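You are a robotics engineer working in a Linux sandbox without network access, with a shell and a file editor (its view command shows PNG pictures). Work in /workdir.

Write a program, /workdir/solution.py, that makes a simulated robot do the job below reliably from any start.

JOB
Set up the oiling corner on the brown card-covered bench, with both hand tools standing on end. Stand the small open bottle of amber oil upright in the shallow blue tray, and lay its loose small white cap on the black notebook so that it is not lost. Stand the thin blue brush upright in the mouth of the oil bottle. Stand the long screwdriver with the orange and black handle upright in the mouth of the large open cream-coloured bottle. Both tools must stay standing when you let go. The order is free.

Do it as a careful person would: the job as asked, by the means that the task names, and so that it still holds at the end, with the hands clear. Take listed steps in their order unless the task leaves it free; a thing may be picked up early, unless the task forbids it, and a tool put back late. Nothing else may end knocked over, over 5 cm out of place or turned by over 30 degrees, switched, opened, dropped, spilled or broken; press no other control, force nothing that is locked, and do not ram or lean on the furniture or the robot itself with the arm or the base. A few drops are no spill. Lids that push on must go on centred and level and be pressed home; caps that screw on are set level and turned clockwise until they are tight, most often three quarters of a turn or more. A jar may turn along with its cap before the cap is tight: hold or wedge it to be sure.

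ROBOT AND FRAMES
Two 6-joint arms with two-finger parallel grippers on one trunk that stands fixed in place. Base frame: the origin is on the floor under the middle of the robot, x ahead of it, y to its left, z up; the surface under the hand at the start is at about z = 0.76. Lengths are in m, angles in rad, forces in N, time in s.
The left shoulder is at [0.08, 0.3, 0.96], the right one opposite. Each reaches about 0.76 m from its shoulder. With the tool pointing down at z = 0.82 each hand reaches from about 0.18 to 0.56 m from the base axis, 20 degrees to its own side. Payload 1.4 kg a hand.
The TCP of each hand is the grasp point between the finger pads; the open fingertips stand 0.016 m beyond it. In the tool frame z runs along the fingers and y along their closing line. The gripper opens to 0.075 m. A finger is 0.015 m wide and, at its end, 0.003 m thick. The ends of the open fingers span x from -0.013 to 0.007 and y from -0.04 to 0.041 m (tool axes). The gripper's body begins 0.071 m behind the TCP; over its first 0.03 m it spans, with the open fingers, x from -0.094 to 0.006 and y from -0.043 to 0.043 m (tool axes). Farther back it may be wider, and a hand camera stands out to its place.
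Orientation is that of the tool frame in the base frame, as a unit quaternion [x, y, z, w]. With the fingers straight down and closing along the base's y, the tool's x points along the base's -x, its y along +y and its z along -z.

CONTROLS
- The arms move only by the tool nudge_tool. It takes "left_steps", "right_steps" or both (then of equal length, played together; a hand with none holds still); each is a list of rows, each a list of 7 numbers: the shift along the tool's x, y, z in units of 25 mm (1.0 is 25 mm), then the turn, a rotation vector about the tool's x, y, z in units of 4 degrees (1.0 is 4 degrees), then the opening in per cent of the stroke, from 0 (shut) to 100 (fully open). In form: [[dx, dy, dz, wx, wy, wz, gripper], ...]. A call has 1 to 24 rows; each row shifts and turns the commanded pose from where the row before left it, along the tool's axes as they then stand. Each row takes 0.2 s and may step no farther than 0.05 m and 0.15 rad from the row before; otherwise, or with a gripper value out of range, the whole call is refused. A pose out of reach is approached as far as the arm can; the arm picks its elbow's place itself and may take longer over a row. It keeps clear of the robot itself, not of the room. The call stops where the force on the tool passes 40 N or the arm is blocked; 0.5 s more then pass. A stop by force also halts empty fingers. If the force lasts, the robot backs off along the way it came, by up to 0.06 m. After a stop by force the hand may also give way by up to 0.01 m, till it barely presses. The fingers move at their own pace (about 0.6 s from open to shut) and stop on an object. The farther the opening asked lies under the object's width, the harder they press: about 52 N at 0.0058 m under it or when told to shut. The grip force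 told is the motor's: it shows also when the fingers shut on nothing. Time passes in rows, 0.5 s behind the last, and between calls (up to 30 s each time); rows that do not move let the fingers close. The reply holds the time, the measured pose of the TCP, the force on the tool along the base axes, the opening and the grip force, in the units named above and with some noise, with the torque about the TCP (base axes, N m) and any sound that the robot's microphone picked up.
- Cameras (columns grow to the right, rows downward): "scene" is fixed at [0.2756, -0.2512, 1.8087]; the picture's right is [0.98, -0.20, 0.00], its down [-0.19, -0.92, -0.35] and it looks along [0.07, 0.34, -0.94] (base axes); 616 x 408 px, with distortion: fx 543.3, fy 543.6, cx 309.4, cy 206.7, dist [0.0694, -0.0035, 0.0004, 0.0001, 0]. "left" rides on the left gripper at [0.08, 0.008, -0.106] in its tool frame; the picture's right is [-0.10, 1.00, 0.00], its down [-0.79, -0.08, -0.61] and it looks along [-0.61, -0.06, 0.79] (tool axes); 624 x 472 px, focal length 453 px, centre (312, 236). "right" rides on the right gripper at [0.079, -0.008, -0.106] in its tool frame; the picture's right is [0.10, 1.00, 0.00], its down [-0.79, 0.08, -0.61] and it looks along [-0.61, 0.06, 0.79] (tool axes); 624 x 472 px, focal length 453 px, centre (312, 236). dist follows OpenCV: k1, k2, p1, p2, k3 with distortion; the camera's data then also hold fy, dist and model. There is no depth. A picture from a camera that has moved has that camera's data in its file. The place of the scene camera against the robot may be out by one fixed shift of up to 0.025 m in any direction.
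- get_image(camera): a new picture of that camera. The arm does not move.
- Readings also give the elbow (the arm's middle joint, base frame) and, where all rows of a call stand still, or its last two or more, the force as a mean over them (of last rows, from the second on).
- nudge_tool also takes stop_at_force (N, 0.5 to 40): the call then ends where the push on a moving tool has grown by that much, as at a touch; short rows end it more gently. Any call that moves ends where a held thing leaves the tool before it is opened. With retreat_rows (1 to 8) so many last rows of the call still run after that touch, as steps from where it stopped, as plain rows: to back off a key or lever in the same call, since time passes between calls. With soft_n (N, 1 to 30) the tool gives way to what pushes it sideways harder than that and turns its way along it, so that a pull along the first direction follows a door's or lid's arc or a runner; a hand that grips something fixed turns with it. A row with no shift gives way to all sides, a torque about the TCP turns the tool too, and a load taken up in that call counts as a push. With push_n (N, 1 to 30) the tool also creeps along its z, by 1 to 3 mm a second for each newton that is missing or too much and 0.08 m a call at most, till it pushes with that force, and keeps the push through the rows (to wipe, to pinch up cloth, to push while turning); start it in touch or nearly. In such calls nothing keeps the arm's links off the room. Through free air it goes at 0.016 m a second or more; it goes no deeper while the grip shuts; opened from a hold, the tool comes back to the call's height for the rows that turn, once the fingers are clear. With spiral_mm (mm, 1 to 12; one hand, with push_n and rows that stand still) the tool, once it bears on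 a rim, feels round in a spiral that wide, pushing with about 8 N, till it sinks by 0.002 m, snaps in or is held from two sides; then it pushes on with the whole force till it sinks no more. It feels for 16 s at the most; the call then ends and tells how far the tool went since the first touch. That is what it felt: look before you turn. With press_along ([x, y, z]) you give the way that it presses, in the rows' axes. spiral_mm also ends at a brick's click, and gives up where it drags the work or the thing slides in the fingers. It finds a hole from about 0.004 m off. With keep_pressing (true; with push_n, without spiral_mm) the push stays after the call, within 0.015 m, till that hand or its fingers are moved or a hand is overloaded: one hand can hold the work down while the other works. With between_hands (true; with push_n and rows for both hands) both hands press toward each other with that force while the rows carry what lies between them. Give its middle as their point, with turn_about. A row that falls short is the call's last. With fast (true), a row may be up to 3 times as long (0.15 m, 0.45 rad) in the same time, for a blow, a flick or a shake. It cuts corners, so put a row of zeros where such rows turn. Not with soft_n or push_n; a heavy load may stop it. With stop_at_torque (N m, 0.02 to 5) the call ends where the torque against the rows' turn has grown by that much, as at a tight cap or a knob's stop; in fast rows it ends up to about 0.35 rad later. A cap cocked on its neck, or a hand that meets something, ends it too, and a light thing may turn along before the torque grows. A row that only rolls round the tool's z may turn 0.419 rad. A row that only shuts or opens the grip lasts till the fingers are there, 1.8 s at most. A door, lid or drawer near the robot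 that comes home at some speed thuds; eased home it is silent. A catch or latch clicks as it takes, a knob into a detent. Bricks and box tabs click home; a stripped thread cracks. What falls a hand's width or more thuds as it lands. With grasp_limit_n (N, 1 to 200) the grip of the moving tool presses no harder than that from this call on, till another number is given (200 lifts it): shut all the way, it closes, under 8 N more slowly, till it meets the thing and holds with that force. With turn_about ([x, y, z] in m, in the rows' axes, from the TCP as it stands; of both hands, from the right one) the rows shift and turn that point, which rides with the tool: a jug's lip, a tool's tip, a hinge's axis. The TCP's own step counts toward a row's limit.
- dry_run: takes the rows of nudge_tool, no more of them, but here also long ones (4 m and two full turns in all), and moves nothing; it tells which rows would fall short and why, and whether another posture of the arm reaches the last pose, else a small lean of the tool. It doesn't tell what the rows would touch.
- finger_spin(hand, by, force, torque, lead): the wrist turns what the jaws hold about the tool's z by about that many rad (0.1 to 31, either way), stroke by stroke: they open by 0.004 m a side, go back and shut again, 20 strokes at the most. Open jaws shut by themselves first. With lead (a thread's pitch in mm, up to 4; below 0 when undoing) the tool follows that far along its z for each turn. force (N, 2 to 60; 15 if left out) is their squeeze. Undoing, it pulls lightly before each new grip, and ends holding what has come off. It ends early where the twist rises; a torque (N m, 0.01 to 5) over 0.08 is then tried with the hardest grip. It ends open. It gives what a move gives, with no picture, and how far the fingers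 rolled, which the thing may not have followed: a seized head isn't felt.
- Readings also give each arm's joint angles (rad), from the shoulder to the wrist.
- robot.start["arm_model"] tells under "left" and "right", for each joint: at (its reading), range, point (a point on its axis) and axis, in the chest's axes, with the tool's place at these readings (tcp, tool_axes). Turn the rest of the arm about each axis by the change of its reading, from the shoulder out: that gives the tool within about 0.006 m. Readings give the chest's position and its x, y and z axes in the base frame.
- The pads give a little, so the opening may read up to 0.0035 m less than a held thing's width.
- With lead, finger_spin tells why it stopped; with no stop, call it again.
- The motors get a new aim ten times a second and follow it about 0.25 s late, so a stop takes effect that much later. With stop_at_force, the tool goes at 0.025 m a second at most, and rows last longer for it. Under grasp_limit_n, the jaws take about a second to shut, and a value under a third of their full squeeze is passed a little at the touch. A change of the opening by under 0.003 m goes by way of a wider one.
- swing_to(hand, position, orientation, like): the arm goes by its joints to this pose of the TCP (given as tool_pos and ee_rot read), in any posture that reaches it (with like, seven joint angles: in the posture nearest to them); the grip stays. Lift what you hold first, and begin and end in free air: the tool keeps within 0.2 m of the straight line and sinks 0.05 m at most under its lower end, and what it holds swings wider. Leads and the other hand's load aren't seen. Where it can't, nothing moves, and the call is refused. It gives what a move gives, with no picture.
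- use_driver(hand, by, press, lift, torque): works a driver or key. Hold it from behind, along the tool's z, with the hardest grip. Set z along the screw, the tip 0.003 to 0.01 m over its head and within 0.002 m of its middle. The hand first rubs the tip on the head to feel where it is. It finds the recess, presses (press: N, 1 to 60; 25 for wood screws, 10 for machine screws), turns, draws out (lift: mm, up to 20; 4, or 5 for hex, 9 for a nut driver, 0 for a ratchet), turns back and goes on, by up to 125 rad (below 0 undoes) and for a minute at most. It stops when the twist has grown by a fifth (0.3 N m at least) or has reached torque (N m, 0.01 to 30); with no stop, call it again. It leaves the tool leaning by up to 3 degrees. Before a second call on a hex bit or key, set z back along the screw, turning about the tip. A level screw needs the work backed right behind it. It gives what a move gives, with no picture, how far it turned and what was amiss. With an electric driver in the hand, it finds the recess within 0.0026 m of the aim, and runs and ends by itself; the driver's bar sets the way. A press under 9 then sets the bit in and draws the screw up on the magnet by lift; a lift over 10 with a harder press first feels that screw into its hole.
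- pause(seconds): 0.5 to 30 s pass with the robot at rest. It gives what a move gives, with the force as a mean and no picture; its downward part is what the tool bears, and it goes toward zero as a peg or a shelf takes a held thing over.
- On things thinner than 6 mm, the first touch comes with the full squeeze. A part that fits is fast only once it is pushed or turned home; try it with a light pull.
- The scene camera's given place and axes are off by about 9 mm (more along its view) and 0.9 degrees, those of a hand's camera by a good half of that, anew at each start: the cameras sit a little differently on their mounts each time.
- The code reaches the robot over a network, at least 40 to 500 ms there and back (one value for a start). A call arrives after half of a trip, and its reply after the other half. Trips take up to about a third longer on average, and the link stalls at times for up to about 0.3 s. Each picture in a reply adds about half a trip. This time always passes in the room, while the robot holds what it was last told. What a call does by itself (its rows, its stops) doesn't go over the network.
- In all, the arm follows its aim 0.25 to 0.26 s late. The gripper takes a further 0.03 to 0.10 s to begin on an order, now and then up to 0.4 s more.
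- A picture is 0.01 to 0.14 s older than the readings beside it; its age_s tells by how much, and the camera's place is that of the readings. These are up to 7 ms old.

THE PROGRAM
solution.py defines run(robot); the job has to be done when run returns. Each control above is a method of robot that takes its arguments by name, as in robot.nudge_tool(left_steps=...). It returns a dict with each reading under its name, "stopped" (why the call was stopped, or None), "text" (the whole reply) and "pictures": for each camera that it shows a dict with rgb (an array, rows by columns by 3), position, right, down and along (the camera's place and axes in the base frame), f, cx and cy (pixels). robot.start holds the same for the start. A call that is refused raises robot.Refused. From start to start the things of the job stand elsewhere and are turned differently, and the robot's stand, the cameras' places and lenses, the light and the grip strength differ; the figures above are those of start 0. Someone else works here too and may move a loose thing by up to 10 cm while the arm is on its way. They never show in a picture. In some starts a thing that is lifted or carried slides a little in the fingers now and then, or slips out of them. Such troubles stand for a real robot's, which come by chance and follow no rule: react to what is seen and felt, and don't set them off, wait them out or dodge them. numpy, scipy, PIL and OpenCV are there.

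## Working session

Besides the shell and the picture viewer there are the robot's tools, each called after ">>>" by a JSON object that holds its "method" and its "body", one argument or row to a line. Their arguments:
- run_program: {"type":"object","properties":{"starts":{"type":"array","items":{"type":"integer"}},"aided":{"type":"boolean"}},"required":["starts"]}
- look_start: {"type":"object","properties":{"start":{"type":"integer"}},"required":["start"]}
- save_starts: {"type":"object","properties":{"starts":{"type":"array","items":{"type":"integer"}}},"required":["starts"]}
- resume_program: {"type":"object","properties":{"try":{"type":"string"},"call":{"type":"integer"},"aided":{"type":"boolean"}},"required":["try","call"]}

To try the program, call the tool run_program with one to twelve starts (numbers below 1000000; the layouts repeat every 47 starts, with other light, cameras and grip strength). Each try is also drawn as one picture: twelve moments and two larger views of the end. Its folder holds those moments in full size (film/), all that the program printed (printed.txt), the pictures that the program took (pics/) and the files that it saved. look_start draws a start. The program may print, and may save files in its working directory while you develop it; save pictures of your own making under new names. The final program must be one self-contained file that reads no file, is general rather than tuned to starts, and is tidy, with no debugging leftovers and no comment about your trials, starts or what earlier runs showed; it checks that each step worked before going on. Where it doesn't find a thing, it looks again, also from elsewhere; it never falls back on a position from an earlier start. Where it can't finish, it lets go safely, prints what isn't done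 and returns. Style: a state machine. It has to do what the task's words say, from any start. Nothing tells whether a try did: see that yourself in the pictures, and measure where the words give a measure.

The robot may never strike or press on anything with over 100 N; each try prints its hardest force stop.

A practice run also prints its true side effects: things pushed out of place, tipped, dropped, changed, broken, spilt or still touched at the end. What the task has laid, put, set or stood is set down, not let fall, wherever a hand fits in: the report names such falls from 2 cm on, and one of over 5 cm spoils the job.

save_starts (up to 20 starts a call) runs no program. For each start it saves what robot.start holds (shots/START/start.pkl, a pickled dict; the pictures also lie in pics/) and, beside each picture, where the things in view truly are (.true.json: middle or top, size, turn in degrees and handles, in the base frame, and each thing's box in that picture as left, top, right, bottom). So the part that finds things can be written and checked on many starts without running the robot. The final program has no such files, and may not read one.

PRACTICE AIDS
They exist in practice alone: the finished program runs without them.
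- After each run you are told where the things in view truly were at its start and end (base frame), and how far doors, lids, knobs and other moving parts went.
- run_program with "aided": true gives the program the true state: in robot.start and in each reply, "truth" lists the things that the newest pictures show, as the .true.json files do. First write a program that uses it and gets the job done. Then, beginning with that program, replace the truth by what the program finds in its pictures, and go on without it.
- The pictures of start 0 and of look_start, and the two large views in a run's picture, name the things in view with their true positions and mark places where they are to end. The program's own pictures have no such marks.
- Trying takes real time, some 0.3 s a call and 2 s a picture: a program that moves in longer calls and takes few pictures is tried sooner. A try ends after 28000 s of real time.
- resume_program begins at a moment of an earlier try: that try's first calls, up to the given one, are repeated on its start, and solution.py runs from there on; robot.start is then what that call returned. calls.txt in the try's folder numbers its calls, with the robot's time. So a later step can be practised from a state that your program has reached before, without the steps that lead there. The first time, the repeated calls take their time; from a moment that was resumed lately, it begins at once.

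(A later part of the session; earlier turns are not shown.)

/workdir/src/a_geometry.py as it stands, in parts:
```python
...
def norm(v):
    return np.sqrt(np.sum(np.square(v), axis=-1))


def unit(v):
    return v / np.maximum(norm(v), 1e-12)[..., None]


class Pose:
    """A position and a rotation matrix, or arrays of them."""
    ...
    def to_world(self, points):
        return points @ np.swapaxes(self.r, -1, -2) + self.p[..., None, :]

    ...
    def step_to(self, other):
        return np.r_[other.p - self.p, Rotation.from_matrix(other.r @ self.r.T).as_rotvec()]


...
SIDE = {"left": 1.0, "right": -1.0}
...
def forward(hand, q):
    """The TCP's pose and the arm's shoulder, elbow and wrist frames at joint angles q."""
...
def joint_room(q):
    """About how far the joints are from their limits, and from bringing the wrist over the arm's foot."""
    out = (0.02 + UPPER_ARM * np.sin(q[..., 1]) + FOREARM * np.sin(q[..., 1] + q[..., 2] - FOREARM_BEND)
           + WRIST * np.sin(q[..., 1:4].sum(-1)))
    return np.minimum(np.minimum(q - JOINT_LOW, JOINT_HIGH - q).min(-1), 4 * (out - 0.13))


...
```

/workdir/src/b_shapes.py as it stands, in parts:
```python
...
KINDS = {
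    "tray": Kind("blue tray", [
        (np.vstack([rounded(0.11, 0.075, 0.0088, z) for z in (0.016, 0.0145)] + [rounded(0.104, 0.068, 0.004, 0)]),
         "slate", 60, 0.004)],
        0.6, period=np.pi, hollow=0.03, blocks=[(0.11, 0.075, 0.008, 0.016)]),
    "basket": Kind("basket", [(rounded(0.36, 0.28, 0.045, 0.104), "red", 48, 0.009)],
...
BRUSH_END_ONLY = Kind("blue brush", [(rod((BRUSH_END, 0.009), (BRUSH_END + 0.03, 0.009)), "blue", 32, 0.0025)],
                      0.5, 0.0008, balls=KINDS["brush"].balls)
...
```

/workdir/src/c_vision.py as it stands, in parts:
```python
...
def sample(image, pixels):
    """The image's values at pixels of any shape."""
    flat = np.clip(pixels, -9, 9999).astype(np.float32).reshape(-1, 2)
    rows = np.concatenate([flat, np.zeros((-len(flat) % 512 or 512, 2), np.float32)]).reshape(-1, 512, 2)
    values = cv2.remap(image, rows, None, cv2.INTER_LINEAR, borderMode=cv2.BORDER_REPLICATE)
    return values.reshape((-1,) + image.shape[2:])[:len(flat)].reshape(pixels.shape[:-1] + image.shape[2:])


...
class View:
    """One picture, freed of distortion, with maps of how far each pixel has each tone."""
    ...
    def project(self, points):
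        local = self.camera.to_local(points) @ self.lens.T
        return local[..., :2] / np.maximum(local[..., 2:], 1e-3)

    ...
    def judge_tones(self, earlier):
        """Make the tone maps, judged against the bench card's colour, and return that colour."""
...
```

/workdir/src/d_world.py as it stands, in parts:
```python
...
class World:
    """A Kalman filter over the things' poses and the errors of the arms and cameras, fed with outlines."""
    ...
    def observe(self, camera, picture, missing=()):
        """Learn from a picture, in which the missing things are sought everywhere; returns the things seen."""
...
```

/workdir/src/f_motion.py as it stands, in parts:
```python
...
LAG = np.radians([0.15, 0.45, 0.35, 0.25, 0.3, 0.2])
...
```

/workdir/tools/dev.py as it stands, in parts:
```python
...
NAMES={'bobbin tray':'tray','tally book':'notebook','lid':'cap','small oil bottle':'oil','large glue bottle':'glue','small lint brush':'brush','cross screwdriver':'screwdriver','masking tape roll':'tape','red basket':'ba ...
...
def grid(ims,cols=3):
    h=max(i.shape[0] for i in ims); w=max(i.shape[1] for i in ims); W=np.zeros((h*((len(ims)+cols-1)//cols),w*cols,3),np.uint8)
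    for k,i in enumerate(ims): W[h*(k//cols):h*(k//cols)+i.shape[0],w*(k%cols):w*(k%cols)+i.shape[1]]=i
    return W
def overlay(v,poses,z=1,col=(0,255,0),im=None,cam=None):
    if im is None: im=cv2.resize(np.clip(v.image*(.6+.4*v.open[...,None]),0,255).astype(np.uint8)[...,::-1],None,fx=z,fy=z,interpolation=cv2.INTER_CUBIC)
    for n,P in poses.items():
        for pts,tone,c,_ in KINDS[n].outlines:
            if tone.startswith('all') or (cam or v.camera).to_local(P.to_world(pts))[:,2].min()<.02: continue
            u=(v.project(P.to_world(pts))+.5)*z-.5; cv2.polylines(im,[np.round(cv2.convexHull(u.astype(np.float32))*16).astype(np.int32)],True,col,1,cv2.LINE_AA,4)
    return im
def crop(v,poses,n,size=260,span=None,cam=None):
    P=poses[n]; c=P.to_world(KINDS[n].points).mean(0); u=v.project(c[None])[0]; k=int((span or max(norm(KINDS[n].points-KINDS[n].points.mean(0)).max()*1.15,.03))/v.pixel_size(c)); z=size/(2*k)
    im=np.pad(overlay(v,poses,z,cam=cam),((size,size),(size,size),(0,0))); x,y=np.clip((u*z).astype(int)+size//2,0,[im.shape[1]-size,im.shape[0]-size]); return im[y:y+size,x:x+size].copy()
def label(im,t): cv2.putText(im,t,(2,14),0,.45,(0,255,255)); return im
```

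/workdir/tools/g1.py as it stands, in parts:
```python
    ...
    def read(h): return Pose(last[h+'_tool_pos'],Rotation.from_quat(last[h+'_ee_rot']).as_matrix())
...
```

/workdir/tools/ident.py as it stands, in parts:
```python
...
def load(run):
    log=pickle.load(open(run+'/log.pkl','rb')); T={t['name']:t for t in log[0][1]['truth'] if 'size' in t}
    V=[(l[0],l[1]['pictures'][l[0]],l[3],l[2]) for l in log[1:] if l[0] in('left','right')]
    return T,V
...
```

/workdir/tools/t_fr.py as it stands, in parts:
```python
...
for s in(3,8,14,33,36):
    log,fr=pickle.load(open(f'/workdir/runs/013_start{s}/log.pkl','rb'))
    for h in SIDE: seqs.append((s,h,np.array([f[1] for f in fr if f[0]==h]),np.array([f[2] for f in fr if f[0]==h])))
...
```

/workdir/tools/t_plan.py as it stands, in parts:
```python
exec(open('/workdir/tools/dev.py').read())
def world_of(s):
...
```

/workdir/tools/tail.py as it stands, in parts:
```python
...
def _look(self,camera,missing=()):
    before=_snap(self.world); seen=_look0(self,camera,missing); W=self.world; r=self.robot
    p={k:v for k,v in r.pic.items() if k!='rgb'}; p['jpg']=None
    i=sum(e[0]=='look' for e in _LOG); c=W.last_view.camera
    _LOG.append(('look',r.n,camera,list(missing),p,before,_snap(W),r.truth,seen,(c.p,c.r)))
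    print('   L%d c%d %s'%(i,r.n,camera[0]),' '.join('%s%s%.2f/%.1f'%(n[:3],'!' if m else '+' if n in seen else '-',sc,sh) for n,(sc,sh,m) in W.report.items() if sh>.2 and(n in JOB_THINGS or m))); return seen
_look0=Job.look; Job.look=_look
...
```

View /workdir/runs/014_start0/film.png

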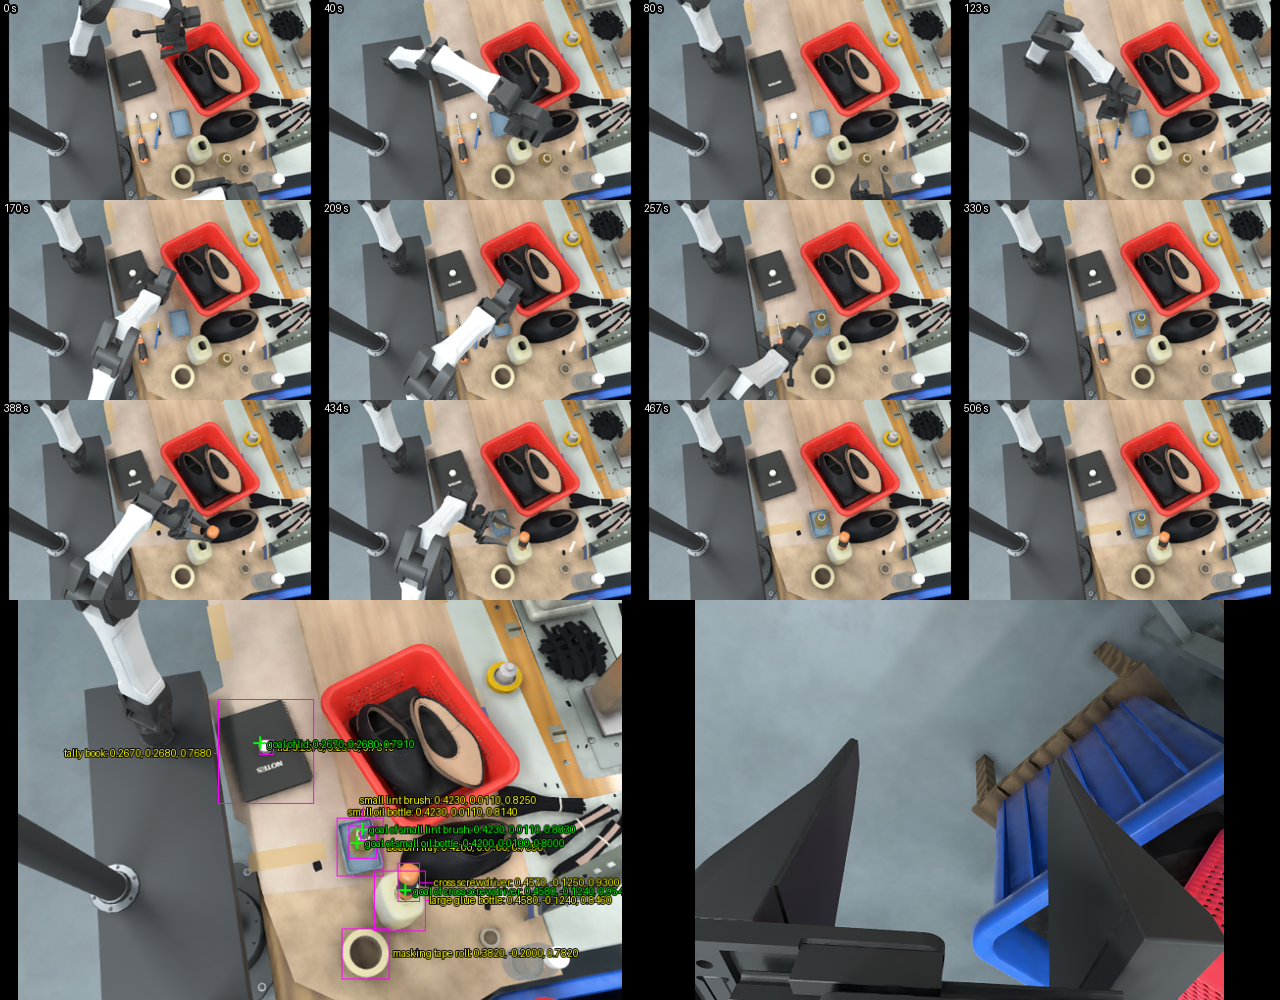

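```bash
cd /workdir/runs/014_start0; head -150 printed.txt | cut -c1-150; tail -25 calls.txt | cut -c1-250
```

```text
SURVEY None c4 t9 cpu0  
   L0 c5 s tra!0.92/1.0 bas!0.98/1.0 not!0.82/1.0 glu!0.88/1.0 oil!0.73/1.0 cap!0.90/1.0 scr!0.68/1.0 bru!0.87/1.0 tap!1.00/1.0 sho!0.98/1.0
   L1 c6 s tra+0.98/1.0 not+0.85/0.9 glu+0.97/1.0 oil+0.74/1.0 cap+0.89/1.0 scr+0.71/1.0 bru+0.90/1.0
   L2 c8 l tra+0.99/0.7 glu-0.54/0.2 bru+0.98/1.0
   L3 c10 l tra+0.99/0.9 glu+0.98/1.0 oil+0.71/0.4 cap+0.79/0.5 bru+0.85/0.4
   L4 c12 l tra+0.63/0.2 cap+0.72/1.0 scr+0.60/0.8 bru+0.97/1.0
   L5 c14 l tra+0.78/0.3 glu+0.89/0.8 oil+0.75/1.0
   L6 c17 l tra+0.95/0.5 cap-0.52/0.2 scr+0.72/1.0 bru+0.98/0.9
   L7 c21 r tra+1.00/0.9 cap+0.95/0.6
   L8 c24 r not+0.78/0.5 glu+0.83/0.9 oil+0.68/0.9 cap+0.80/0.9 scr+0.62/0.2 bru+0.98/0.7
   L9 c26 r tra+1.00/0.7 scr+0.64/0.7 bru+0.97/1.0
   L10 c28 r oil+0.72/1.0
   L11 c31 r scr+0.72/1.0
CHOOSE None c31 t90 cpu21  
   L12 c34 s tra+0.98/1.0 not+0.81/1.0 glu+0.98/1.0 oil+0.75/1.0 cap+0.88/1.0 scr+0.71/1.0 bru+0.89/1.0
FIND cap c34 t99 cpu21  
PLAN cap c34 t99 cpu21  
REACH cap c34 t99 cpu24 left cap m1.78 w28 tilt29 
   L13 c38 s tra+0.98/1.0 not-0.59/0.4 glu+0.99/1.0 oil+0.74/1.0 cap+0.89/1.0 scr+0.72/1.0 bru+0.90/1.0
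   L14 c39 l tra+0.96/0.5 cap-0.62/1.0 scr+0.63/0.9 bru+0.95/1.0
      settle 3.0: 1.5 strain 5.3 err [0.3 0.1 0.9]
      settle 3.0: 36.9 1.4 strain 4.4 err [-1.3  0.3 -0.1]
   L15 c41 l tra+0.78/0.3 cap-0.57/1.0 scr+0.57/0.9 bru+0.92/1.0
      settle 1.2: 15.2 2.2 1.2 1.4 2.7 2.5 1.7 strain 8.2 err [-1.6  0.1 -0.5]
      settle 2.0: 8.4 2.8 0.8 strain 5.8 err [ 0.2 -0.7 -0.2]
GRASP cap c49 t123 cpu26  
      settle 4.0: 25.0 3.6 strain 7.2 err [ 1.  -1.3 -3.1]
   L16 c52 l tra+0.69/0.3 cap-0.55/0.7 scr+0.60/0.7
CARRY cap c52 t128 cpu27 width 0.0267 
   L17 c54 l tra+0.79/0.6 not-0.48/0.2 oil+0.44/0.2 cap-0.38/0.7 bru+1.00/0.6
ALIGN cap c54 t132 cpu28 width 0.0267 
   L18 c55 s tra+0.99/1.0 not+0.70/0.8 glu+0.98/1.0 oil+0.74/1.0 scr+0.71/1.0 bru+0.88/1.0
   L19 c58 r not+0.74/0.4 cap-0.48/0.9
   L20 c60 r not+0.85/0.4 cap-0.40/0.9
   L21 c62 r not+0.88/0.6 cap-0.37/0.9
   L22 c64 r not+0.89/0.6 cap-0.46/0.9
      settle 1.5: 5.5 1.4 strain 2.0 err [-0.9 -0.1 -1.1]
LOWER cap c65 t156 cpu30  
      settle 2.0: 11.9 0.9 strain 3.5 err [-0.1 -0.1  0.9]
      settle 2.0: 13.9 0.7 strain 3.2 err [0.1 0.1 0.3]
      settle 1.5: 9.3 2.1 1.8 strain 6.5 err [-0.1 -0.5  1.7]
LET_GO cap c69 t161 cpu30 width 0.0267 
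CHOOSE cap c71 t165 cpu30  
   L23 c75 s tra+0.99/1.0 not+0.81/1.0 glu+0.98/1.0 oil+0.75/1.0 cap+0.98/1.0 scr+0.71/1.0 bru+0.89/1.0
FIND cap c75 t177 cpu31  
CHOOSE cap c75 t177 cpu31  
   L24 c76 s tra+0.99/1.0 not+0.81/1.0 glu+0.98/1.0 oil+0.75/1.0 cap+0.98/1.0 scr+0.70/1.0 bru+0.89/1.0
FIND oil c76 t177 cpu31  
PLAN oil c76 t177 cpu31  
REACH oil c76 t177 cpu33 right oil m1.64 w22 tilt29 
   L25 c79 s tra+0.98/1.0 not+0.76/1.0 glu+1.00/0.6 cap+0.97/1.0 scr+0.70/1.0 bru+0.88/1.0
   L26 c80 r glu-0.64/0.3 oil+0.76/0.9
      settle 3.0: 7.5 2.4 strain 3.6 err [ 2.4  0.2 -0.2]
      settle 3.0: 34.7 1.2 strain 3.1 err [ 0.9 -0.7  0.3]
   L27 c83 r oil+0.72/0.8
      settle 1.2: 15.9 1.5 4.0 1.2 strain 2.5 err [-0.5  0.8 -0.6]
      settle 2.0: 8.6 3.2 1.4 strain 4.2 err [1.2 0.5 0.6]
GRASP oil c88 t195 cpu34  
      settle 4.0: 25.0 13.4 strain 16.4 err [ -5.9  -0.5 -12. ]
   L28 c91 r oil+0.56/0.8
CARRY oil c91 t199 cpu34 width 0.0214 
   L29 c94 r oil+0.73/0.8
ALIGN oil c94 t208 cpu35 width 0.0214 
   L30 c95 s tra+0.70/0.3 not+0.78/1.0 glu+0.96/1.0 cap+0.97/1.0
   L31 c98 l tra+0.95/0.6 glu-0.66/0.9 oil+0.66/1.0
      settle 1.5: 6.8 2.9 0.7 strain 4.1 err [-0.7  0.   0.1]
LOWER oil c100 t218 cpu37  
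      settle 2.0: 13.1 0.6 strain 2.8 err [-0.2  0.5  0.2]
      settle 2.0: 13.3 0.6 strain 3.3 err [-0.  -0.4  0.4]
      settle 1.5: 9.4 4.6 4.4 strain 12.8 err [1.5 1.9 3.6]
LET_GO oil c104 t222 cpu37 width 0.0214 
CHOOSE oil c106 t226 cpu37  
   L32 c109 s tra+0.90/1.0 not+0.77/1.0 glu+0.98/1.0 oil+0.72/0.9 cap+0.98/1.0 scr+0.70/1.0 bru+0.88/1.0
FIND oil c109 t235 cpu38  
CHOOSE oil c109 t235 cpu38  
   L33 c110 s tra+0.94/1.0 not+0.81/1.0 glu+0.98/1.0 oil+0.70/0.9 cap+0.98/1.0 scr+0.71/1.0 bru+0.88/1.0
FIND brush c110 t235 cpu39  
PLAN brush c110 t235 cpu39  
REACH brush c110 t235 cpu40 right brush m1.77 w9 tilt33 
   L34 c113 s tra+0.93/1.0 not+0.77/1.0 glu+0.97/1.0 oil+0.71/0.9 cap+0.97/1.0 scr+0.63/0.4 bru+0.87/0.5
   L35 c114 r tra+0.88/0.6 not+0.75/0.4 scr+0.60/0.9 bru+0.92/1.0
      settle 3.0: 2.4 strain 2.9 err [-0.8 -2.   1. ]
      settle 3.0: 38.1 0.8 strain 3.1 err [-0.1  0.5 -0.3]
   L36 c116 r tra+0.88/0.6 not-0.60/0.3 scr+0.56/0.9 bru+0.85/1.0
      settle 1.2: 15.9 1.3 1.4 2.3 1.2 strain 4.1 err [-1.1  0.4  0. ]
      settle 3.5: 10.4 2.8 strain 5.3 err [-1.6 -1.9  1.2]
GRASP brush c121 t254 cpu42  
      settle 4.0: 40.0 3.4 strain 5.4 err [ 0.6 -0.1 -3.4]
   L37 c124 r tra+0.92/0.8 not-0.64/0.5 oil+0.58/0.9 cap-0.31/0.4 scr+0.62/0.8 bru-0.47/0.2
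CARRY brush c124 t257 cpu42 width 0.0078 
   L38 c127 r glu+0.86/0.9 bru-0.50/0.2
ALIGN brush c127 t268 cpu43 width 0.0078 
   L39 c128 s tra+0.87/0.9 not+0.79/0.5 glu+0.98/1.0 oil+0.72/0.6 scr+0.66/1.0
   L40 c130 l tra+0.93/0.8 glu+0.84/0.9 oil+0.78/0.8 bru+0.85/0.9
   L41 c132 l tra-0.58/0.3 glu+0.81/0.7 oil+0.85/0.8 scr+0.64/0.9 bru+0.72/1.0
      settle 1.5: 7.5 1.6 0.8 strain 3.9 err [-0.1 -0.7 -0.4]
LOWER brush c134 t281 cpu44  
      settle 2.0: 18.8 2.5 2.1 0.9 strain 5.9 err [ 0.7  0.5 -0.1]
      settle 2.0: 19.2 2.0 strain 6.3 err [ 0.3 -0.3  1.9]
      settle 2.0: 21.1 1.3 strain 7.0 err [ 0.6 -0.9  0.8]
      settle 2.0: 20.1 2.0 2.7 1.6 strain 5.9 err [-0.4  1.3  0.8]
      settle 2.0: 20.0 0.9 strain 4.0 err [-0.2 -0.8 -0.1]
      settle 1.5: 9.0 1.3 strain 4.9 err [-0.5 -1.1 -0.4]
LET_GO brush c144 t292 cpu44 width 0.0078 
CHOOSE brush c146 t296 cpu44  
   L42 c151 s tra+0.93/1.0 not+0.77/1.0 glu+0.98/1.0 oil+0.64/0.9 cap+0.98/1.0 scr+0.70/1.0 bru+0.89/0.7
FIND brush c151 t312 cpu45  
   L43 c153 l glu+0.77/0.4 oil+0.84/0.6 bru+1.00/0.6
   L44 c155 l tra+0.67/0.3 glu-0.66/0.3 oil+0.78/0.7 scr+0.66/0.5 bru+1.00/0.6
CHOOSE brush c155 t322 cpu45  
   L45 c158 s tra+0.93/1.0 not+0.77/1.0 glu+0.98/1.0 oil+0.65/0.9 cap+0.98/1.0 scr+0.70/1.0 bru+0.88/0.7
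FIND screwdriver c158 t330 cpu46  
PLAN screwdriver c158 t330 cpu46  
REACH screwdriver c158 t330 cpu47 right screwdriver m1.84 w32 tilt17 
   L46 c161 s tra+0.91/1.0 not+0.81/1.0 glu+0.96/1.0 oil+0.65/0.9 cap+0.98/1.0 bru+0.90/0.7
   L47 c162 r tra+0.75/0.3 not+0.91/0.5 cap-0.51/0.9 scr+0.67/1.0
      settle 3.0: 2.7 strain 2.0 err [ 2.  -1.8  0.4]
      settle 3.0: 37.0 1.7 strain 5.9 err [ 1.1 -1.3 -0.2]
   L48 c164 r not+0.90/0.4 scr+0.66/1.0
      settle 1.2: 15.8 3.2 5.0 1.3 2.4 1.6 0.4 strain 2.9 err [-0.   0.4  0.1]
      settle 2.0: 9.0 1.3 strain 6.5 err [-1.1  0.3  0.7]
GRASP screwdriver c171 t348 cpu48  
grasp: the right arm stopped: stopped in row 6 (right hand): the held thing left the tool; the commanded pose is now the measured one
RECOVER screwdriver c173 t352 cpu48  
CHOOSE screwdriver c175 t354 cpu48  
   L49 c177 s tra+0.93/1.0 not+0.77/1.0 glu+0.98/1.0 oil+0.64/0.9 cap+0.98/1.0 scr!0.71/1.0 bru+0.89/0.7
FIND screwdriver c177 t359 cpu48  
PLAN screwdriver c177 t359 cpu48  
REACH screwdriver c177 t359 cpu49 right screwdriver m1.56 w32 tilt16 
   L50 c179 s tra+0.96/0.8 not+0.81/1.0 glu+0.96/1.0 oil+0.64/0.9 cap+0.98/1.0 bru+0.89/0.7
   L51 c180 r not+0.91/0.4 scr+0.64/1.0
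      settle 3.0: 2.7 strain 3.0 err [-1.9 -1.1 -1.5]
      settle 3.0: 34.6 2.0 strain 4.0 err [ 1.9 -0.4  0.5]
   L52 c182 r scr+0.65/1.0
      settle 1.2: 15.8 2.6 0.4 strain 4.0 err [ 0.  -0.4  0.1]
      settle 2.0: 9.2 3.2 3.4 strain 4.3 err [2.1 1.9 1.8]
GRASP screwdriver c186 t374 cpu50  
      settle 4.0: 40.0 4.8 0.9 strain 7.8 err [ 0.7 -0.3  0.3]
   L53 c190 r not-0.41/0.2 scr+0.65/0.9
CARRY screwdriver c190 t378 cpu50 width 0.0313 
   L54 c193 r glu+0.89/0.5 scr+0.68/0.9
ALIGN screwdriver c193 t388 cpu51 width 0.0313 
   L55 c194 s not+0.69/0.8 glu+0.95/0.6 cap+0.97/1.0
   L56 c196 l glu+0.83/1.0 oil+0.75/0.4 scr+0.86/0.6 bru+1.00/0.7
   L57 c198 l glu+0.87/0.9 oil+0.78/0.6 scr+0.77/0.9 bru+1.00/0.7
      settle 1.5: 7.0 2.7 1.4 strain 4.2 err [-0.7 -0.8  1. ]
LOWER screwdriver c200 t402 cpu52  
      settle 2.0: 23.6 2.1 0.5 strain 12.0 err [ 0.1 -0.4 -0.3]
      settle 2.0: 22.3 3.7 1.8 strain 1.8 err [-0.7 -0.1 -1.7]
      settle 2.0: 20.9 2.0 0.6 strain 2.5 err [-0.2  0.5  0. ]
223 442.6 s get_image
224 444.2 s nudge_tool
225 447.4 s nudge_tool
226 447.5 s get_image
227 451.6 s nudge_tool
228 455.1 s nudge_tool
229 458.6 s nudge_tool
230 462.0 s nudge_tool
231 463.3 s nudge_tool
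232 466.4 s nudge_tool
233 466.6 s get_image
234 471.1 s nudge_tool
235 471.3 s get_image
236 477.1 s nudge_tool
237 482.4 s nudge_tool
238 483.7 s nudge_tool
239 487.5 s nudge_tool
240 487.7 s get_image
241 491.4 s nudge_tool
242 491.5 s get_image
243 497.1 s nudge_tool
244 501.8 s nudge_tool
245 502.7 s nudge_tool
246 505.8 s nudge_tool
247 506.0 s get_image
```

```bash
cd /workdir/tools; export OMP_NUM_THREADS=1 OPENBLAS_NUM_THREADS=1
cat > lg.py <<'E'
exec(open('/workdir/tools/dev.py').read())
class Run:
    def __init__(s,d):
        s.d=sorted(glob.glob('/workdir/runs/'+d+'*'))[-1] if not d.startswith('/') else d; s.log=pickle.load(open(s.d+'/log.pkl','rb')); s.L=[e for e in s.log if e[0]=='look']; s.M=[e for e in s.log if e[0]=='move']; s.S=[e for e in s.log if e[0]=='state']
        s.pics=sorted(f for f in glob.glob(s.d+'/pics/*.png') if not f.split('/')[-1].startswith('000'))
    def pic(s,i): return dict(s.L[i][4],rgb=cv2.imread(s.pics[i])[...,::-1])
    def world(s,i,after=False): return restore(s.L[i][6 if after else 5])
    def truth(s,i): return {NAMES[t['name']]:t for t in s.L[i][7] or [] if t['name'] in NAMES and 'size' in t and not(t['name']=='lid' and t['centre'][2]>.94)}
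    def redo(s,i):
        W=s.world(i); seen=W.observe(s.L[i][2],s.pic(i),s.L[i][3]); return W,seen
    def view(s,i):
        W=s.world(i,True); v=View(s.pic(i),Pose(*s.L[i][9])); v.judge_tones(W.cards.get(s.L[i][2])); return W,v
    def show(s,i,z=1): W,v=s.view(i); return label(overlay(v,{n:W[n] for n in W.kinds},z),'L%d'%i)
    def crop(s,i,n,size=260,span=None,lines=True): W,v=s.view(i); return label(crop(v,{n:W[n] for n in W.kinds},n,size,span,lines=lines),'L%d'%i)
def restore(d):
    W=World.__new__(World); W.__dict__.update(copy.deepcopy(d)); W.state={k:Pose(*v) if isinstance(v,tuple) else v for k,v in d['state'].items()}; W.mounts={k:Pose(*v) for k,v in d['mounts'].items()}
    W.held={h:(n,Pose(p,r)) for h,(n,p,r) in d['held'].items()}; W.kinds={n:KINDS[n] if k else BRUSH_END_ONLY for n,k in d['kinds'].items()}; return W
def rep(W,seen): return ' '.join('%s%s%.2f/%.1f'%(n[:3],'!' if m else '+' if n in seen else '-',sc,sh) for n,(sc,sh,m) in W.report.items() if sh>.2)
def save(ims,name,cols=5): cv2.imwrite(f'/workdir/viz/{name}.png',grid(ims,cols))
E
python - <<'E'
p='/workdir/tools/dev.py'; s=open(p).read()
s=s.replace("def crop(v,poses,n,size=260,span=None,cam=None):","def crop(v,poses,n,size=260,span=None,cam=None,lines=True):").replace("np.pad(overlay(v,poses,z,cam=cam)","np.pad(overlay(v,poses if lines else {},z,cam=cam)")
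open(p,'w').write(s)
E
cat > /tmp/a.py <<'E'
exec(open('/workdir/tools/lg.py').read())
R=Run('014')
for m in R.M:
    if m[1]>=226 and m[2]=='left': print(m[1],'from',m[3],'to',m[6],'aim',m[7],'got',m[9],'F',m[10], 'tcp',forward('left',m[7])[0].p, forward('left',m[9])[0].p)
print(R.truth(67)['screwdriver']); print(R.truth(67)['brush']); print(R.truth(60)['screwdriver']); print(R.truth(67)['glue'])
for i in(48,49,53): print(i,R.truth(i).get('screwdriver'))
W,seen=R.redo(0); print(rep(W,seen))
save([R.crop(i,'cap',lines=False) for i in(14,15,16,19,20)]+[R.crop(i,'screwdriver') for i in(48,53,54,56,57,59,60,62,64,66)],'a')
E
python /tmp/a.py
```

```text
228 from [ 0.865  0.144  1.483  1.528  0.042 -0.002] to [-0.572  0.503  1.217  0.766  0.575  1.456] aim [-0.53   0.497  1.196  0.809  0.537  1.494] got [-0.531  0.538  1.103  0.83   0.531  1.498] F [-9.8, 5.6, -4.2] tcp [ 0.499 -0.012  1.028] [ 0.511 -0.019  1.04 ]
230 from [-0.531  0.538  1.103  0.83   0.531  1.498] to [ 0.897  0.123  1.495  1.523 -0.    -0.003] aim [ 0.902  0.067  1.601  1.51  -0.005 -0.014] got [ 0.856  0.091  1.614  1.461  0.042 -0.035] F [4.4, 4.6, 2.2] tcp [0.205 0.484 1.021] [0.227 0.479 1.011]
231 from [ 0.856  0.091  1.614  1.461  0.042 -0.035] to [ 0.897  0.123  1.495  1.523 -0.    -0.003] aim [ 0.943  0.114  1.47   1.572 -0.046  0.024] got [ 0.901  0.119  1.501  1.525  0.003 -0.005] F [-3.7, -6.1, -4.3] tcp [0.199 0.506 1.04 ] [0.218 0.499 1.03 ]
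236 from [ 0.9    0.122  1.497  1.527  0.    -0.006] to [-0.674  0.585  1.009  1.057  0.311  0.844] aim [-0.636  0.578  0.982  1.094  0.275  0.875] got [-0.633  0.638  0.848  1.131  0.27   0.883] F [-9.7, 6.8, -6.0] tcp [ 0.453 -0.006  1.016] [ 0.468 -0.014  1.028]
237 from [-0.633  0.638  0.848  1.131  0.27   0.883] to [ 0.897  0.123  1.495  1.523 -0.    -0.003] aim [ 0.899  0.047  1.641  1.495 -0.005 -0.018] got [ 0.845  0.073  1.653  1.448  0.041 -0.048] F [2.4, 1.5, 1.3] tcp [0.202 0.479 1.017] [0.225 0.473 1.006]
238 from [ 0.845  0.073  1.653  1.448  0.041 -0.048] to [ 0.897  0.123  1.495  1.523 -0.    -0.003] aim [ 0.95   0.112  1.472  1.57  -0.046  0.034] got [0.907 0.117 1.504 1.524 0.    0.   ] F [-1.6, -4.6, -2.5] tcp [0.197 0.508 1.04 ] [0.216 0.5   1.03 ]
243 from [0.907 0.119 1.502 1.525 0.    0.001] to [-0.54   0.4    1.464  0.609  0.627 -0.426] aim [-0.502  0.393  1.434  0.644  0.592 -0.4  ] got [-0.501  0.425  1.357  0.646  0.59  -0.385] F [-8.3, 4.2, -3.3] tcp [ 0.418 -0.019  1.016] [ 0.433 -0.025  1.028]
244 from [-0.501  0.425  1.357  0.646  0.59  -0.385] to [ 0.897  0.123  1.495  1.523 -0.    -0.003] aim [ 0.901  0.076  1.584  1.53  -0.008 -0.011] got [ 0.853  0.099  1.597  1.484  0.04  -0.047] F [1.5, 1.4, 1.4] tcp [0.205 0.484 1.023] [0.227 0.478 1.013]
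245 from [ 0.853  0.099  1.597  1.484  0.04  -0.047] to [ 0.897  0.123  1.495  1.523 -0.    -0.003] aim [ 0.944  0.116  1.47   1.569 -0.048  0.032] got [ 0.898  0.117  1.506  1.52  -0.007 -0.006] F [-1.4, -2.9, -2.9] tcp [0.198 0.508 1.039] [0.218 0.499 1.029]
{'name': 'cross screwdriver', 'centre': [0.457, -0.125, 0.93], 'size': [0.204, 0.034, 0.031], 'yaw': -85.0, 'tilt': 96, 'foot_top_z': [0.826, 1.034], 'handles': [[0.457, -0.119, 0.986]]}
{'name': 'small lint brush', 'centre': [0.423, 0.011, 0.825], 'size': [0.111, 0.009, 0.009], 'yaw': 180.0, 'tilt': 90, 'foot_top_z': [0.769, 0.88]}
{'name': 'cross screwdriver', 'centre': [0.456, -0.125, 0.934], 'size': [0.204, 0.034, 0.031], 'yaw': 111.0, 'tilt': 87, 'foot_top_z': [0.831, 1.037], 'handles': [[0.458, -0.128, 0.991]]}
{'name': 'large glue bottle', 'centre': [0.458, -0.124, 0.846], 'size': [0.088, 0.07, 0.172], 'yaw': 98.0, 'tilt': 0, 'foot_top_z': [0.76, 0.932]}
48 {'name': 'cross screwdriver', 'centre': [0.25, -0.02, 0.777], 'size': [0.204, 0.034, 0.031], 'yaw': 90.0, 'tilt': 2, 'foot_top_z': [0.759, 0.795], 'handles': [[0.25, -0.077, 0.775]]}
49 {'name': 'cross screwdriver', 'centre': [0.247, -0.024, 0.777], 'size': [0.204, 0.034, 0.031], 'yaw': 89.0, 'tilt': 22, 'foot_top_z': [0.754, 0.8], 'handles': [[0.245, -0.081, 0.775]]}
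53 {'name': 'cross screwdriver', 'centre': [0.246, -0.024, 0.816], 'size': [0.204, 0.034, 0.031], 'yaw': 89.0, 'tilt': 20, 'foot_top_z': [0.794, 0.839], 'handles': [[0.245, -0.081, 0.815]]}
tra!0.92/1.0 bas!0.98/1.0 not!0.82/1.0 glu!0.88/1.0 oil!0.73/1.0 cap!0.90/1.0 scr!0.68/1.0 bru!0.87/1.0 tap!1.00/1.0 sho!0.98/1.0 wat-0.61/1.0
```

View /workdir/viz/a.png

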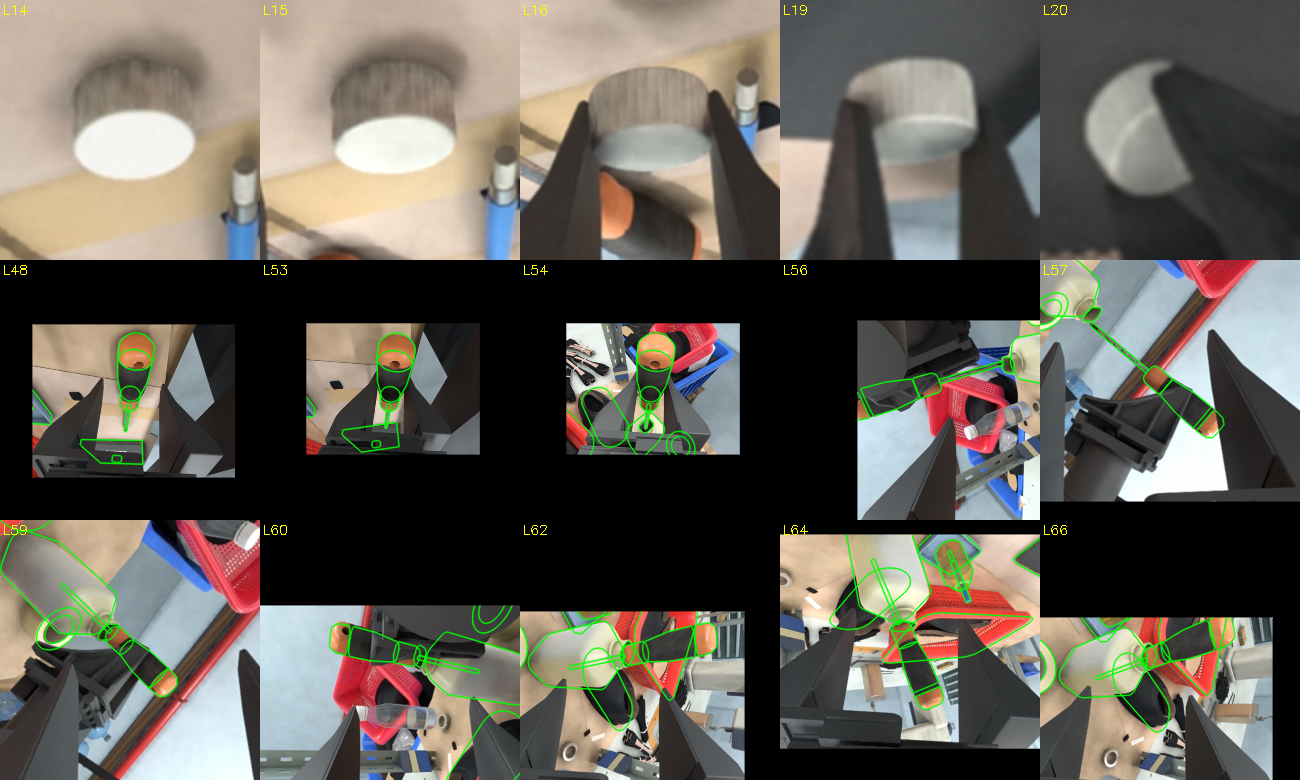

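```bash
cd /workdir/tools; export OMP_NUM_THREADS=1 OPENBLAS_NUM_THREADS=1
cat > /tmp/a.py <<'E'
exec(open('/workdir/tools/lg.py').read())
R=Run('014')
for h in SIDE:
  for m in R.M:
    if m[2]==h and norm(m[6]-m[3])>.4:
        A,G=forward(h,m[7]-LAG*m[8])[0],forward(h,m[9])[0]; s=G.step_to(A); print(h[0],m[1],'aim-got mm',(s[:3]*1e3).round(0),'deg',np.degrees(s[3:]).round(1),'miss %.0f'%(1e3*norm(forward(h,m[6])[0].p-G.p)),'room %.2f'%joint_room(m[9]), 'q',m[9].round(1))
E
python /tmp/a.py
```

```text
l 1 aim-got mm [-0. -0.  0.] deg [ 0.1 -0.  -0.1] miss 0 room 0.02 q [0.  0.4 1.2 1.5 0.  0. ]
l 2 aim-got mm [1. 0. 2.] deg [ 0.1 -0.7 -0.2] miss 1 room 0.01 q [ 0.9  0.1  1.5  1.5 -0.  -0. ]
l 7 aim-got mm [-0. -1. -2.] deg [ 0.1 -0.  -0.1] miss 5 room 0.77 q [-0.8  0.4  1.9  0.3 -0.2  0.5]
l 9 aim-got mm [-1. -1. -1.] deg [ 0.4  0.1 -0.4] miss 2 room 0.20 q [-1.2  0.9  0.7  1.2 -0.6  1.8]
l 11 aim-got mm [ 1. -1.  1.] deg [-0.3 -0.2  0.1] miss 9 room 0.10 q [-0.7  0.3  2.   0.5  0.4  2. ]
l 13 aim-got mm [-0. -0. -3.] deg [ 0.4  0.2 -0. ] miss 5 room 0.21 q [-0.8  0.9  0.7  1.  -0.1  1.6]
l 16 aim-got mm [ 0. -0. -2.] deg [0.  0.2 0. ] miss 5 room 0.38 q [-0.6  0.8  1.4  1.2  0.5 -0.7]
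l 18 aim-got mm [1. 2. 1.] deg [ 0.4 -0.2 -0.3] miss 3 room 0.01 q [ 0.9  0.1  1.5  1.5  0.  -0. ]
l 37 aim-got mm [ 1. -1.  0.] deg [ 0.2  0.1 -0.2] miss 3 room 0.64 q [-0.5  0.4  2.   0.7  0.6  1.4]
l 53 aim-got mm [-0.  1. -1.] deg [-0.2  0.1  0.3] miss 2 room 0.24 q [ 0.1 -0.1  2.6  0.6  0.6  1.5]
l 71 aim-got mm [2. 1. 1.] deg [ 0.  -0.1 -0.2] miss 5 room 0.27 q [ 0.3 -0.1  2.5  0.8  0.6  1.7]
l 72 aim-got mm [1. 1. 1.] deg [ 0.1 -0.2  0.1] miss 1 room 0.01 q [ 0.9  0.1  1.5  1.5 -0.   0. ]
l 97 aim-got mm [-1.  1.  2.] deg [-0.1  0.  -0.1] miss 2 room 0.27 q [-0.4 -0.2  2.4  0.2  0.5 -0.7]
l 107 aim-got mm [1. 2. 2.] deg [-0.2  0.1 -0.1] miss 4 room 0.01 q [ 0.9  0.1  1.5  1.5  0.  -0. ]
l 129 aim-got mm [-0.  2.  2.] deg [-0.2  0.2  0.1] miss 3 room 0.12 q [-0.2  0.6  1.1  1.4  0.6 -0.5]
l 131 aim-got mm [-0.  2.  4.] deg [-0.1 -0.4 -0.2] miss 3 room 0.19 q [-0.2  0.5  1.2  1.3  0.6  1.9]
l 148 aim-got mm [1. 2. 3.] deg [ 0.3 -0.3 -0. ] miss 4 room 0.01 q [ 0.9  0.1  1.5  1.5 -0.   0. ]
l 152 aim-got mm [-1.  3. -3.] deg [0.3 0.2 0. ] miss 9 room 0.67 q [-0.8  0.5  1.3  0.9 -0.2 -0.3]
l 154 aim-got mm [-0.  0.  4.] deg [-0.1 -0.4 -0.2] miss 9 room 0.51 q [-0.7  0.4  1.7  0.7  0.2  1.6]
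l 157 aim-got mm [1. 3. 1.] deg [ 0.2 -0.3  0.2] miss 7 room 0.01 q [ 0.9  0.1  1.5  1.5 -0.  -0. ]
l 195 aim-got mm [3. 4. 1.] deg [ 0.6 -0.3  0.5] miss 3 room 0.25 q [-0.3  0.7  0.9  1.3  1.  -0.4]
l 197 aim-got mm [3. 4. 4.] deg [ 0.3 -1.   0.3] miss 2 room 0.28 q [-0.3  0.4  1.1  1.   0.7  1.8]
l 212 aim-got mm [3. 6. 1.] deg [0.4 0.1 0.2] miss 3 room 0.28 q [-0.2  0.6  1.5  0.4  1.3 -1. ]
l 220 aim-got mm [-21.   5.   8.] deg [0.7 2.5 0.5] miss 16 room 0.01 q [ 0.9  0.1  1.5  1.5  0.  -0. ]
l 228 aim-got mm [-13.   9. -11.] deg [0.8 2.  0.5] miss 36 room 0.56 q [-0.5  0.5  1.1  0.8  0.5  1.5]
l 230 aim-got mm [-19.   6.  10.] deg [1.1 2.1 1.1] miss 29 room 0.07 q [ 0.9  0.1  1.6  1.5  0.  -0. ]
l 236 aim-got mm [-15.  11. -11.] deg [1.2 2.1 0.5] miss 38 room 0.36 q [-0.6  0.6  0.8  1.1  0.3  0.9]
l 237 aim-got mm [-20.   8.  10.] deg [1.2 1.9 0.9] miss 36 room 0.09 q [ 0.8  0.1  1.7  1.4  0.  -0. ]
l 243 aim-got mm [-15.   9. -11.] deg [1.2 2.7 0.6] miss 37 room 0.87 q [-0.5  0.4  1.4  0.6  0.6 -0.4]
l 244 aim-got mm [-19.   7.   9.] deg [1.3 2.1 0.6] miss 29 room 0.05 q [ 0.9  0.1  1.6  1.5  0.  -0. ]
r 3 aim-got mm [-0. -0.  1.] deg [-0.   0.3  0. ] miss 1 room 0.04 q [ 0.   0.4  1.2  1.5 -0.  -0. ]
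r 4 aim-got mm [-1.  1.  3.] deg [ 0.3 -0.3 -0.2] miss 2 room 0.01 q [-0.9  0.1  1.5  1.5  0.   0. ]
r 20 aim-got mm [-1.  1. -1.] deg [-0.1  0.2 -0.1] miss 3 room 0.47 q [0.8 0.8 1.2 1.1 0.2 0.4]
r 23 aim-got mm [ 0. -1. -1.] deg [ 0.5  0.4 -0.4] miss 2 room 0.32 q [-0.2  0.8  1.6  1.2 -1.1  1.6]
r 25 aim-got mm [-0. -1. -1.] deg [-0.4 -0.  -0.1] miss 3 room 0.20 q [0.9 0.6 1.6 1.  0.2 1.9]
r 27 aim-got mm [ 1.  1. -1.] deg [0.5 0.  0.1] miss 1 room 0.51 q [-0.2  0.6  1.8  0.4 -0.8  1.5]
r 30 aim-got mm [1. 2. 2.] deg [ 0.5 -0.2  0.3] miss 5 room 0.17 q [ 1.1  0.4  1.8  1.  -0.  -1.9]
r 33 aim-got mm [-1.  1. -1.] deg [-0.1 -0.3 -0.1] miss 5 room 0.01 q [-0.9  0.1  1.5  1.5  0.  -0. ]
r 57 aim-got mm [-1. -2. -2.] deg [-0.1  0.3  0.2] miss 1 room 0.41 q [ 0.9  0.9  0.9  1.  -0.7 -0.9]
r 59 aim-got mm [-1.  1.  2.] deg [ 0.7 -0.1 -0.1] miss 7 room 0.42 q [ 1.2  0.3  1.6  0.7 -0.2  0.8]
r 61 aim-got mm [-0.  0. -1.] deg [ 0.3  0.1 -0. ] miss 3 room 0.33 q [ 0.7  1.   0.9  1.  -1.2  1.3]
r 63 aim-got mm [1. 1. 4.] deg [ 0.5 -0.6 -0.1] miss 5 room 0.67 q [ 0.9  0.7  1.5  0.3 -0.7  0.3]
r 74 aim-got mm [-4.  1. -3.] deg [ 0.5  0.5 -0.2] miss 6 room 0.02 q [-0.9  0.1  1.5  1.5  0.   0. ]
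r 78 aim-got mm [3. 1. 0.] deg [-0.1 -0.5 -0.1] miss 8 room 0.91 q [ 0.2  0.4  1.6  0.5 -0.  -0. ]
r 93 aim-got mm [0. 0. 3.] deg [ 0.2 -0.5  0.1] miss 6 room 0.88 q [ 0.7  0.4  1.6  0.5 -0.1 -0.1]
r 108 aim-got mm [-0.  1.  1.] deg [-0.  -0.6 -0.2] miss 1 room 0.02 q [-0.9  0.1  1.5  1.5  0.  -0. ]
r 112 aim-got mm [-1.  2. -1.] deg [ 0.  -0.1  0.2] miss 3 room 0.48 q [ 0.6 -0.   2.5  0.  -0.4 -0.6]
r 126 aim-got mm [-1.  0. -2.] deg [-0.1 -0.4 -0. ] miss 2 room 0.29 q [ 1.1  0.6  1.5  0.8  1.  -1.8]
r 146 aim-got mm [-1. -0. -0.] deg [ 0.2 -0.3  0.1] miss 2 room 0.37 q [ 1.2  0.8  1.5  0.9  1.  -1.5]
r 150 aim-got mm [-1. -0. -1.] deg [ 0.   0.1 -0. ] miss 2 room 0.02 q [-0.9  0.1  1.5  1.5  0.   0. ]
r 160 aim-got mm [-2.  0.  0.] deg [ 0.3 -0.2  0.3] miss 3 room 0.55 q [ 0.8  0.1  2.3  0.4 -0.2 -0.7]
r 176 aim-got mm [-1. -1. -0.] deg [ 0.1 -0.1 -0.3] miss 1 room 0.01 q [-0.9  0.1  1.5  1.5  0.   0. ]
r 178 aim-got mm [2. 0. 1.] deg [ 0.1 -0.1  0.2] miss 2 room 0.66 q [ 0.8  0.2  2.2  0.6 -0.3 -0.8]
r 192 aim-got mm [ 0. -1.  5.] deg [-0.3 -1.4 -0.4] miss 3 room 0.23 q [ 0.9  0.3  1.6  0.9  1.2 -1.8]
r 219 aim-got mm [2. 1. 0.] deg [-0.  -0.1 -0.2] miss 3 room 0.25 q [ 1.   0.6  1.7  1.1  1.3 -1.3]
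r 222 aim-got mm [-2.  3.  2.] deg [ 0.2  0.2 -0.5] miss 5 room 0.01 q [-0.9  0.1  1.5  1.5  0.   0. ]
r 225 aim-got mm [-0.  0.  1.] deg [ 0.2 -0.2 -0. ] miss 2 room 0.26 q [-0.2  0.6  1.5  1.3 -1.   0.2]
r 232 aim-got mm [-1.  1.  0.] deg [-0.1 -0.2 -0.4] miss 1 room 0.01 q [-0.9  0.1  1.5  1.5 -0.  -0. ]
r 234 aim-got mm [ 1. -0. -1.] deg [-0.1 -0.2  0. ] miss 3 room 0.54 q [ 0.1  0.   1.8  0.9 -0.5 -0.4]
r 239 aim-got mm [-0. -1.  2.] deg [-0.2 -0.3 -0.5] miss 3 room 0.02 q [-0.9  0.1  1.5  1.5  0.   0. ]
r 241 aim-got mm [-0. -0. -2.] deg [ 0.4  0.1 -0.4] miss 5 room 0.27 q [-0.2  0.5  1.5  1.3 -1.   0.3]
r 246 aim-got mm [ 0. -0. -0.] deg [-0.3 -0.6 -0.4] miss 3 room 0.01 q [-0.9  0.1  1.5  1.5 -0.   0. ]
```

```bash
cd /workdir/tools; export OMP_NUM_THREADS=1 OPENBLAS_NUM_THREADS=1
cat > /tmp/a.py <<'E'
exec(open('/workdir/tools/lg.py').read())
R=Run('014')
def aligned(i,z=6500):
    W,v=R.view(i); P=W['screwdriver']; d=P.r[:,0]; s=unit(np.cross(d,P.p-v.camera.p)); X,Y=np.meshgrid(np.arange(-.115,.115,1/z),np.arange(-.025,.025,1/z))
    im=np.clip(sample(v.image,v.project(P.p+X[...,None]*d+Y[...,None]*s)),0,255).astype(np.uint8)[...,::-1].copy(); n=np.cross(d,s)
    for pts,tone,c,_ in KINDS['screwdriver'].outlines:
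        Q=P.to_world(pts); t=((P.p-v.camera.p)@n)/((Q-v.camera.p)@n); Q=v.camera.p+(Q-v.camera.p)*t[:,None]-P.p
        cv2.polylines(im,[np.round(cv2.convexHull(np.c_[(Q@d+.115)*z,(Q@s+.025)*z].astype(np.float32))*16).astype(np.int32)],True,(0,255,0),1,cv2.LINE_AA,4)
    return label(im,'L%d %.0f'%(i,np.degrees(np.arcsin(unit(P.p-v.camera.p)@d))))
save([aligned(i,4000) for i in(6,11,56,57,59,60,64)]+[R.show(0)[200:]],'a',2)
E
python /tmp/a.py
```

```text
(no output)
```

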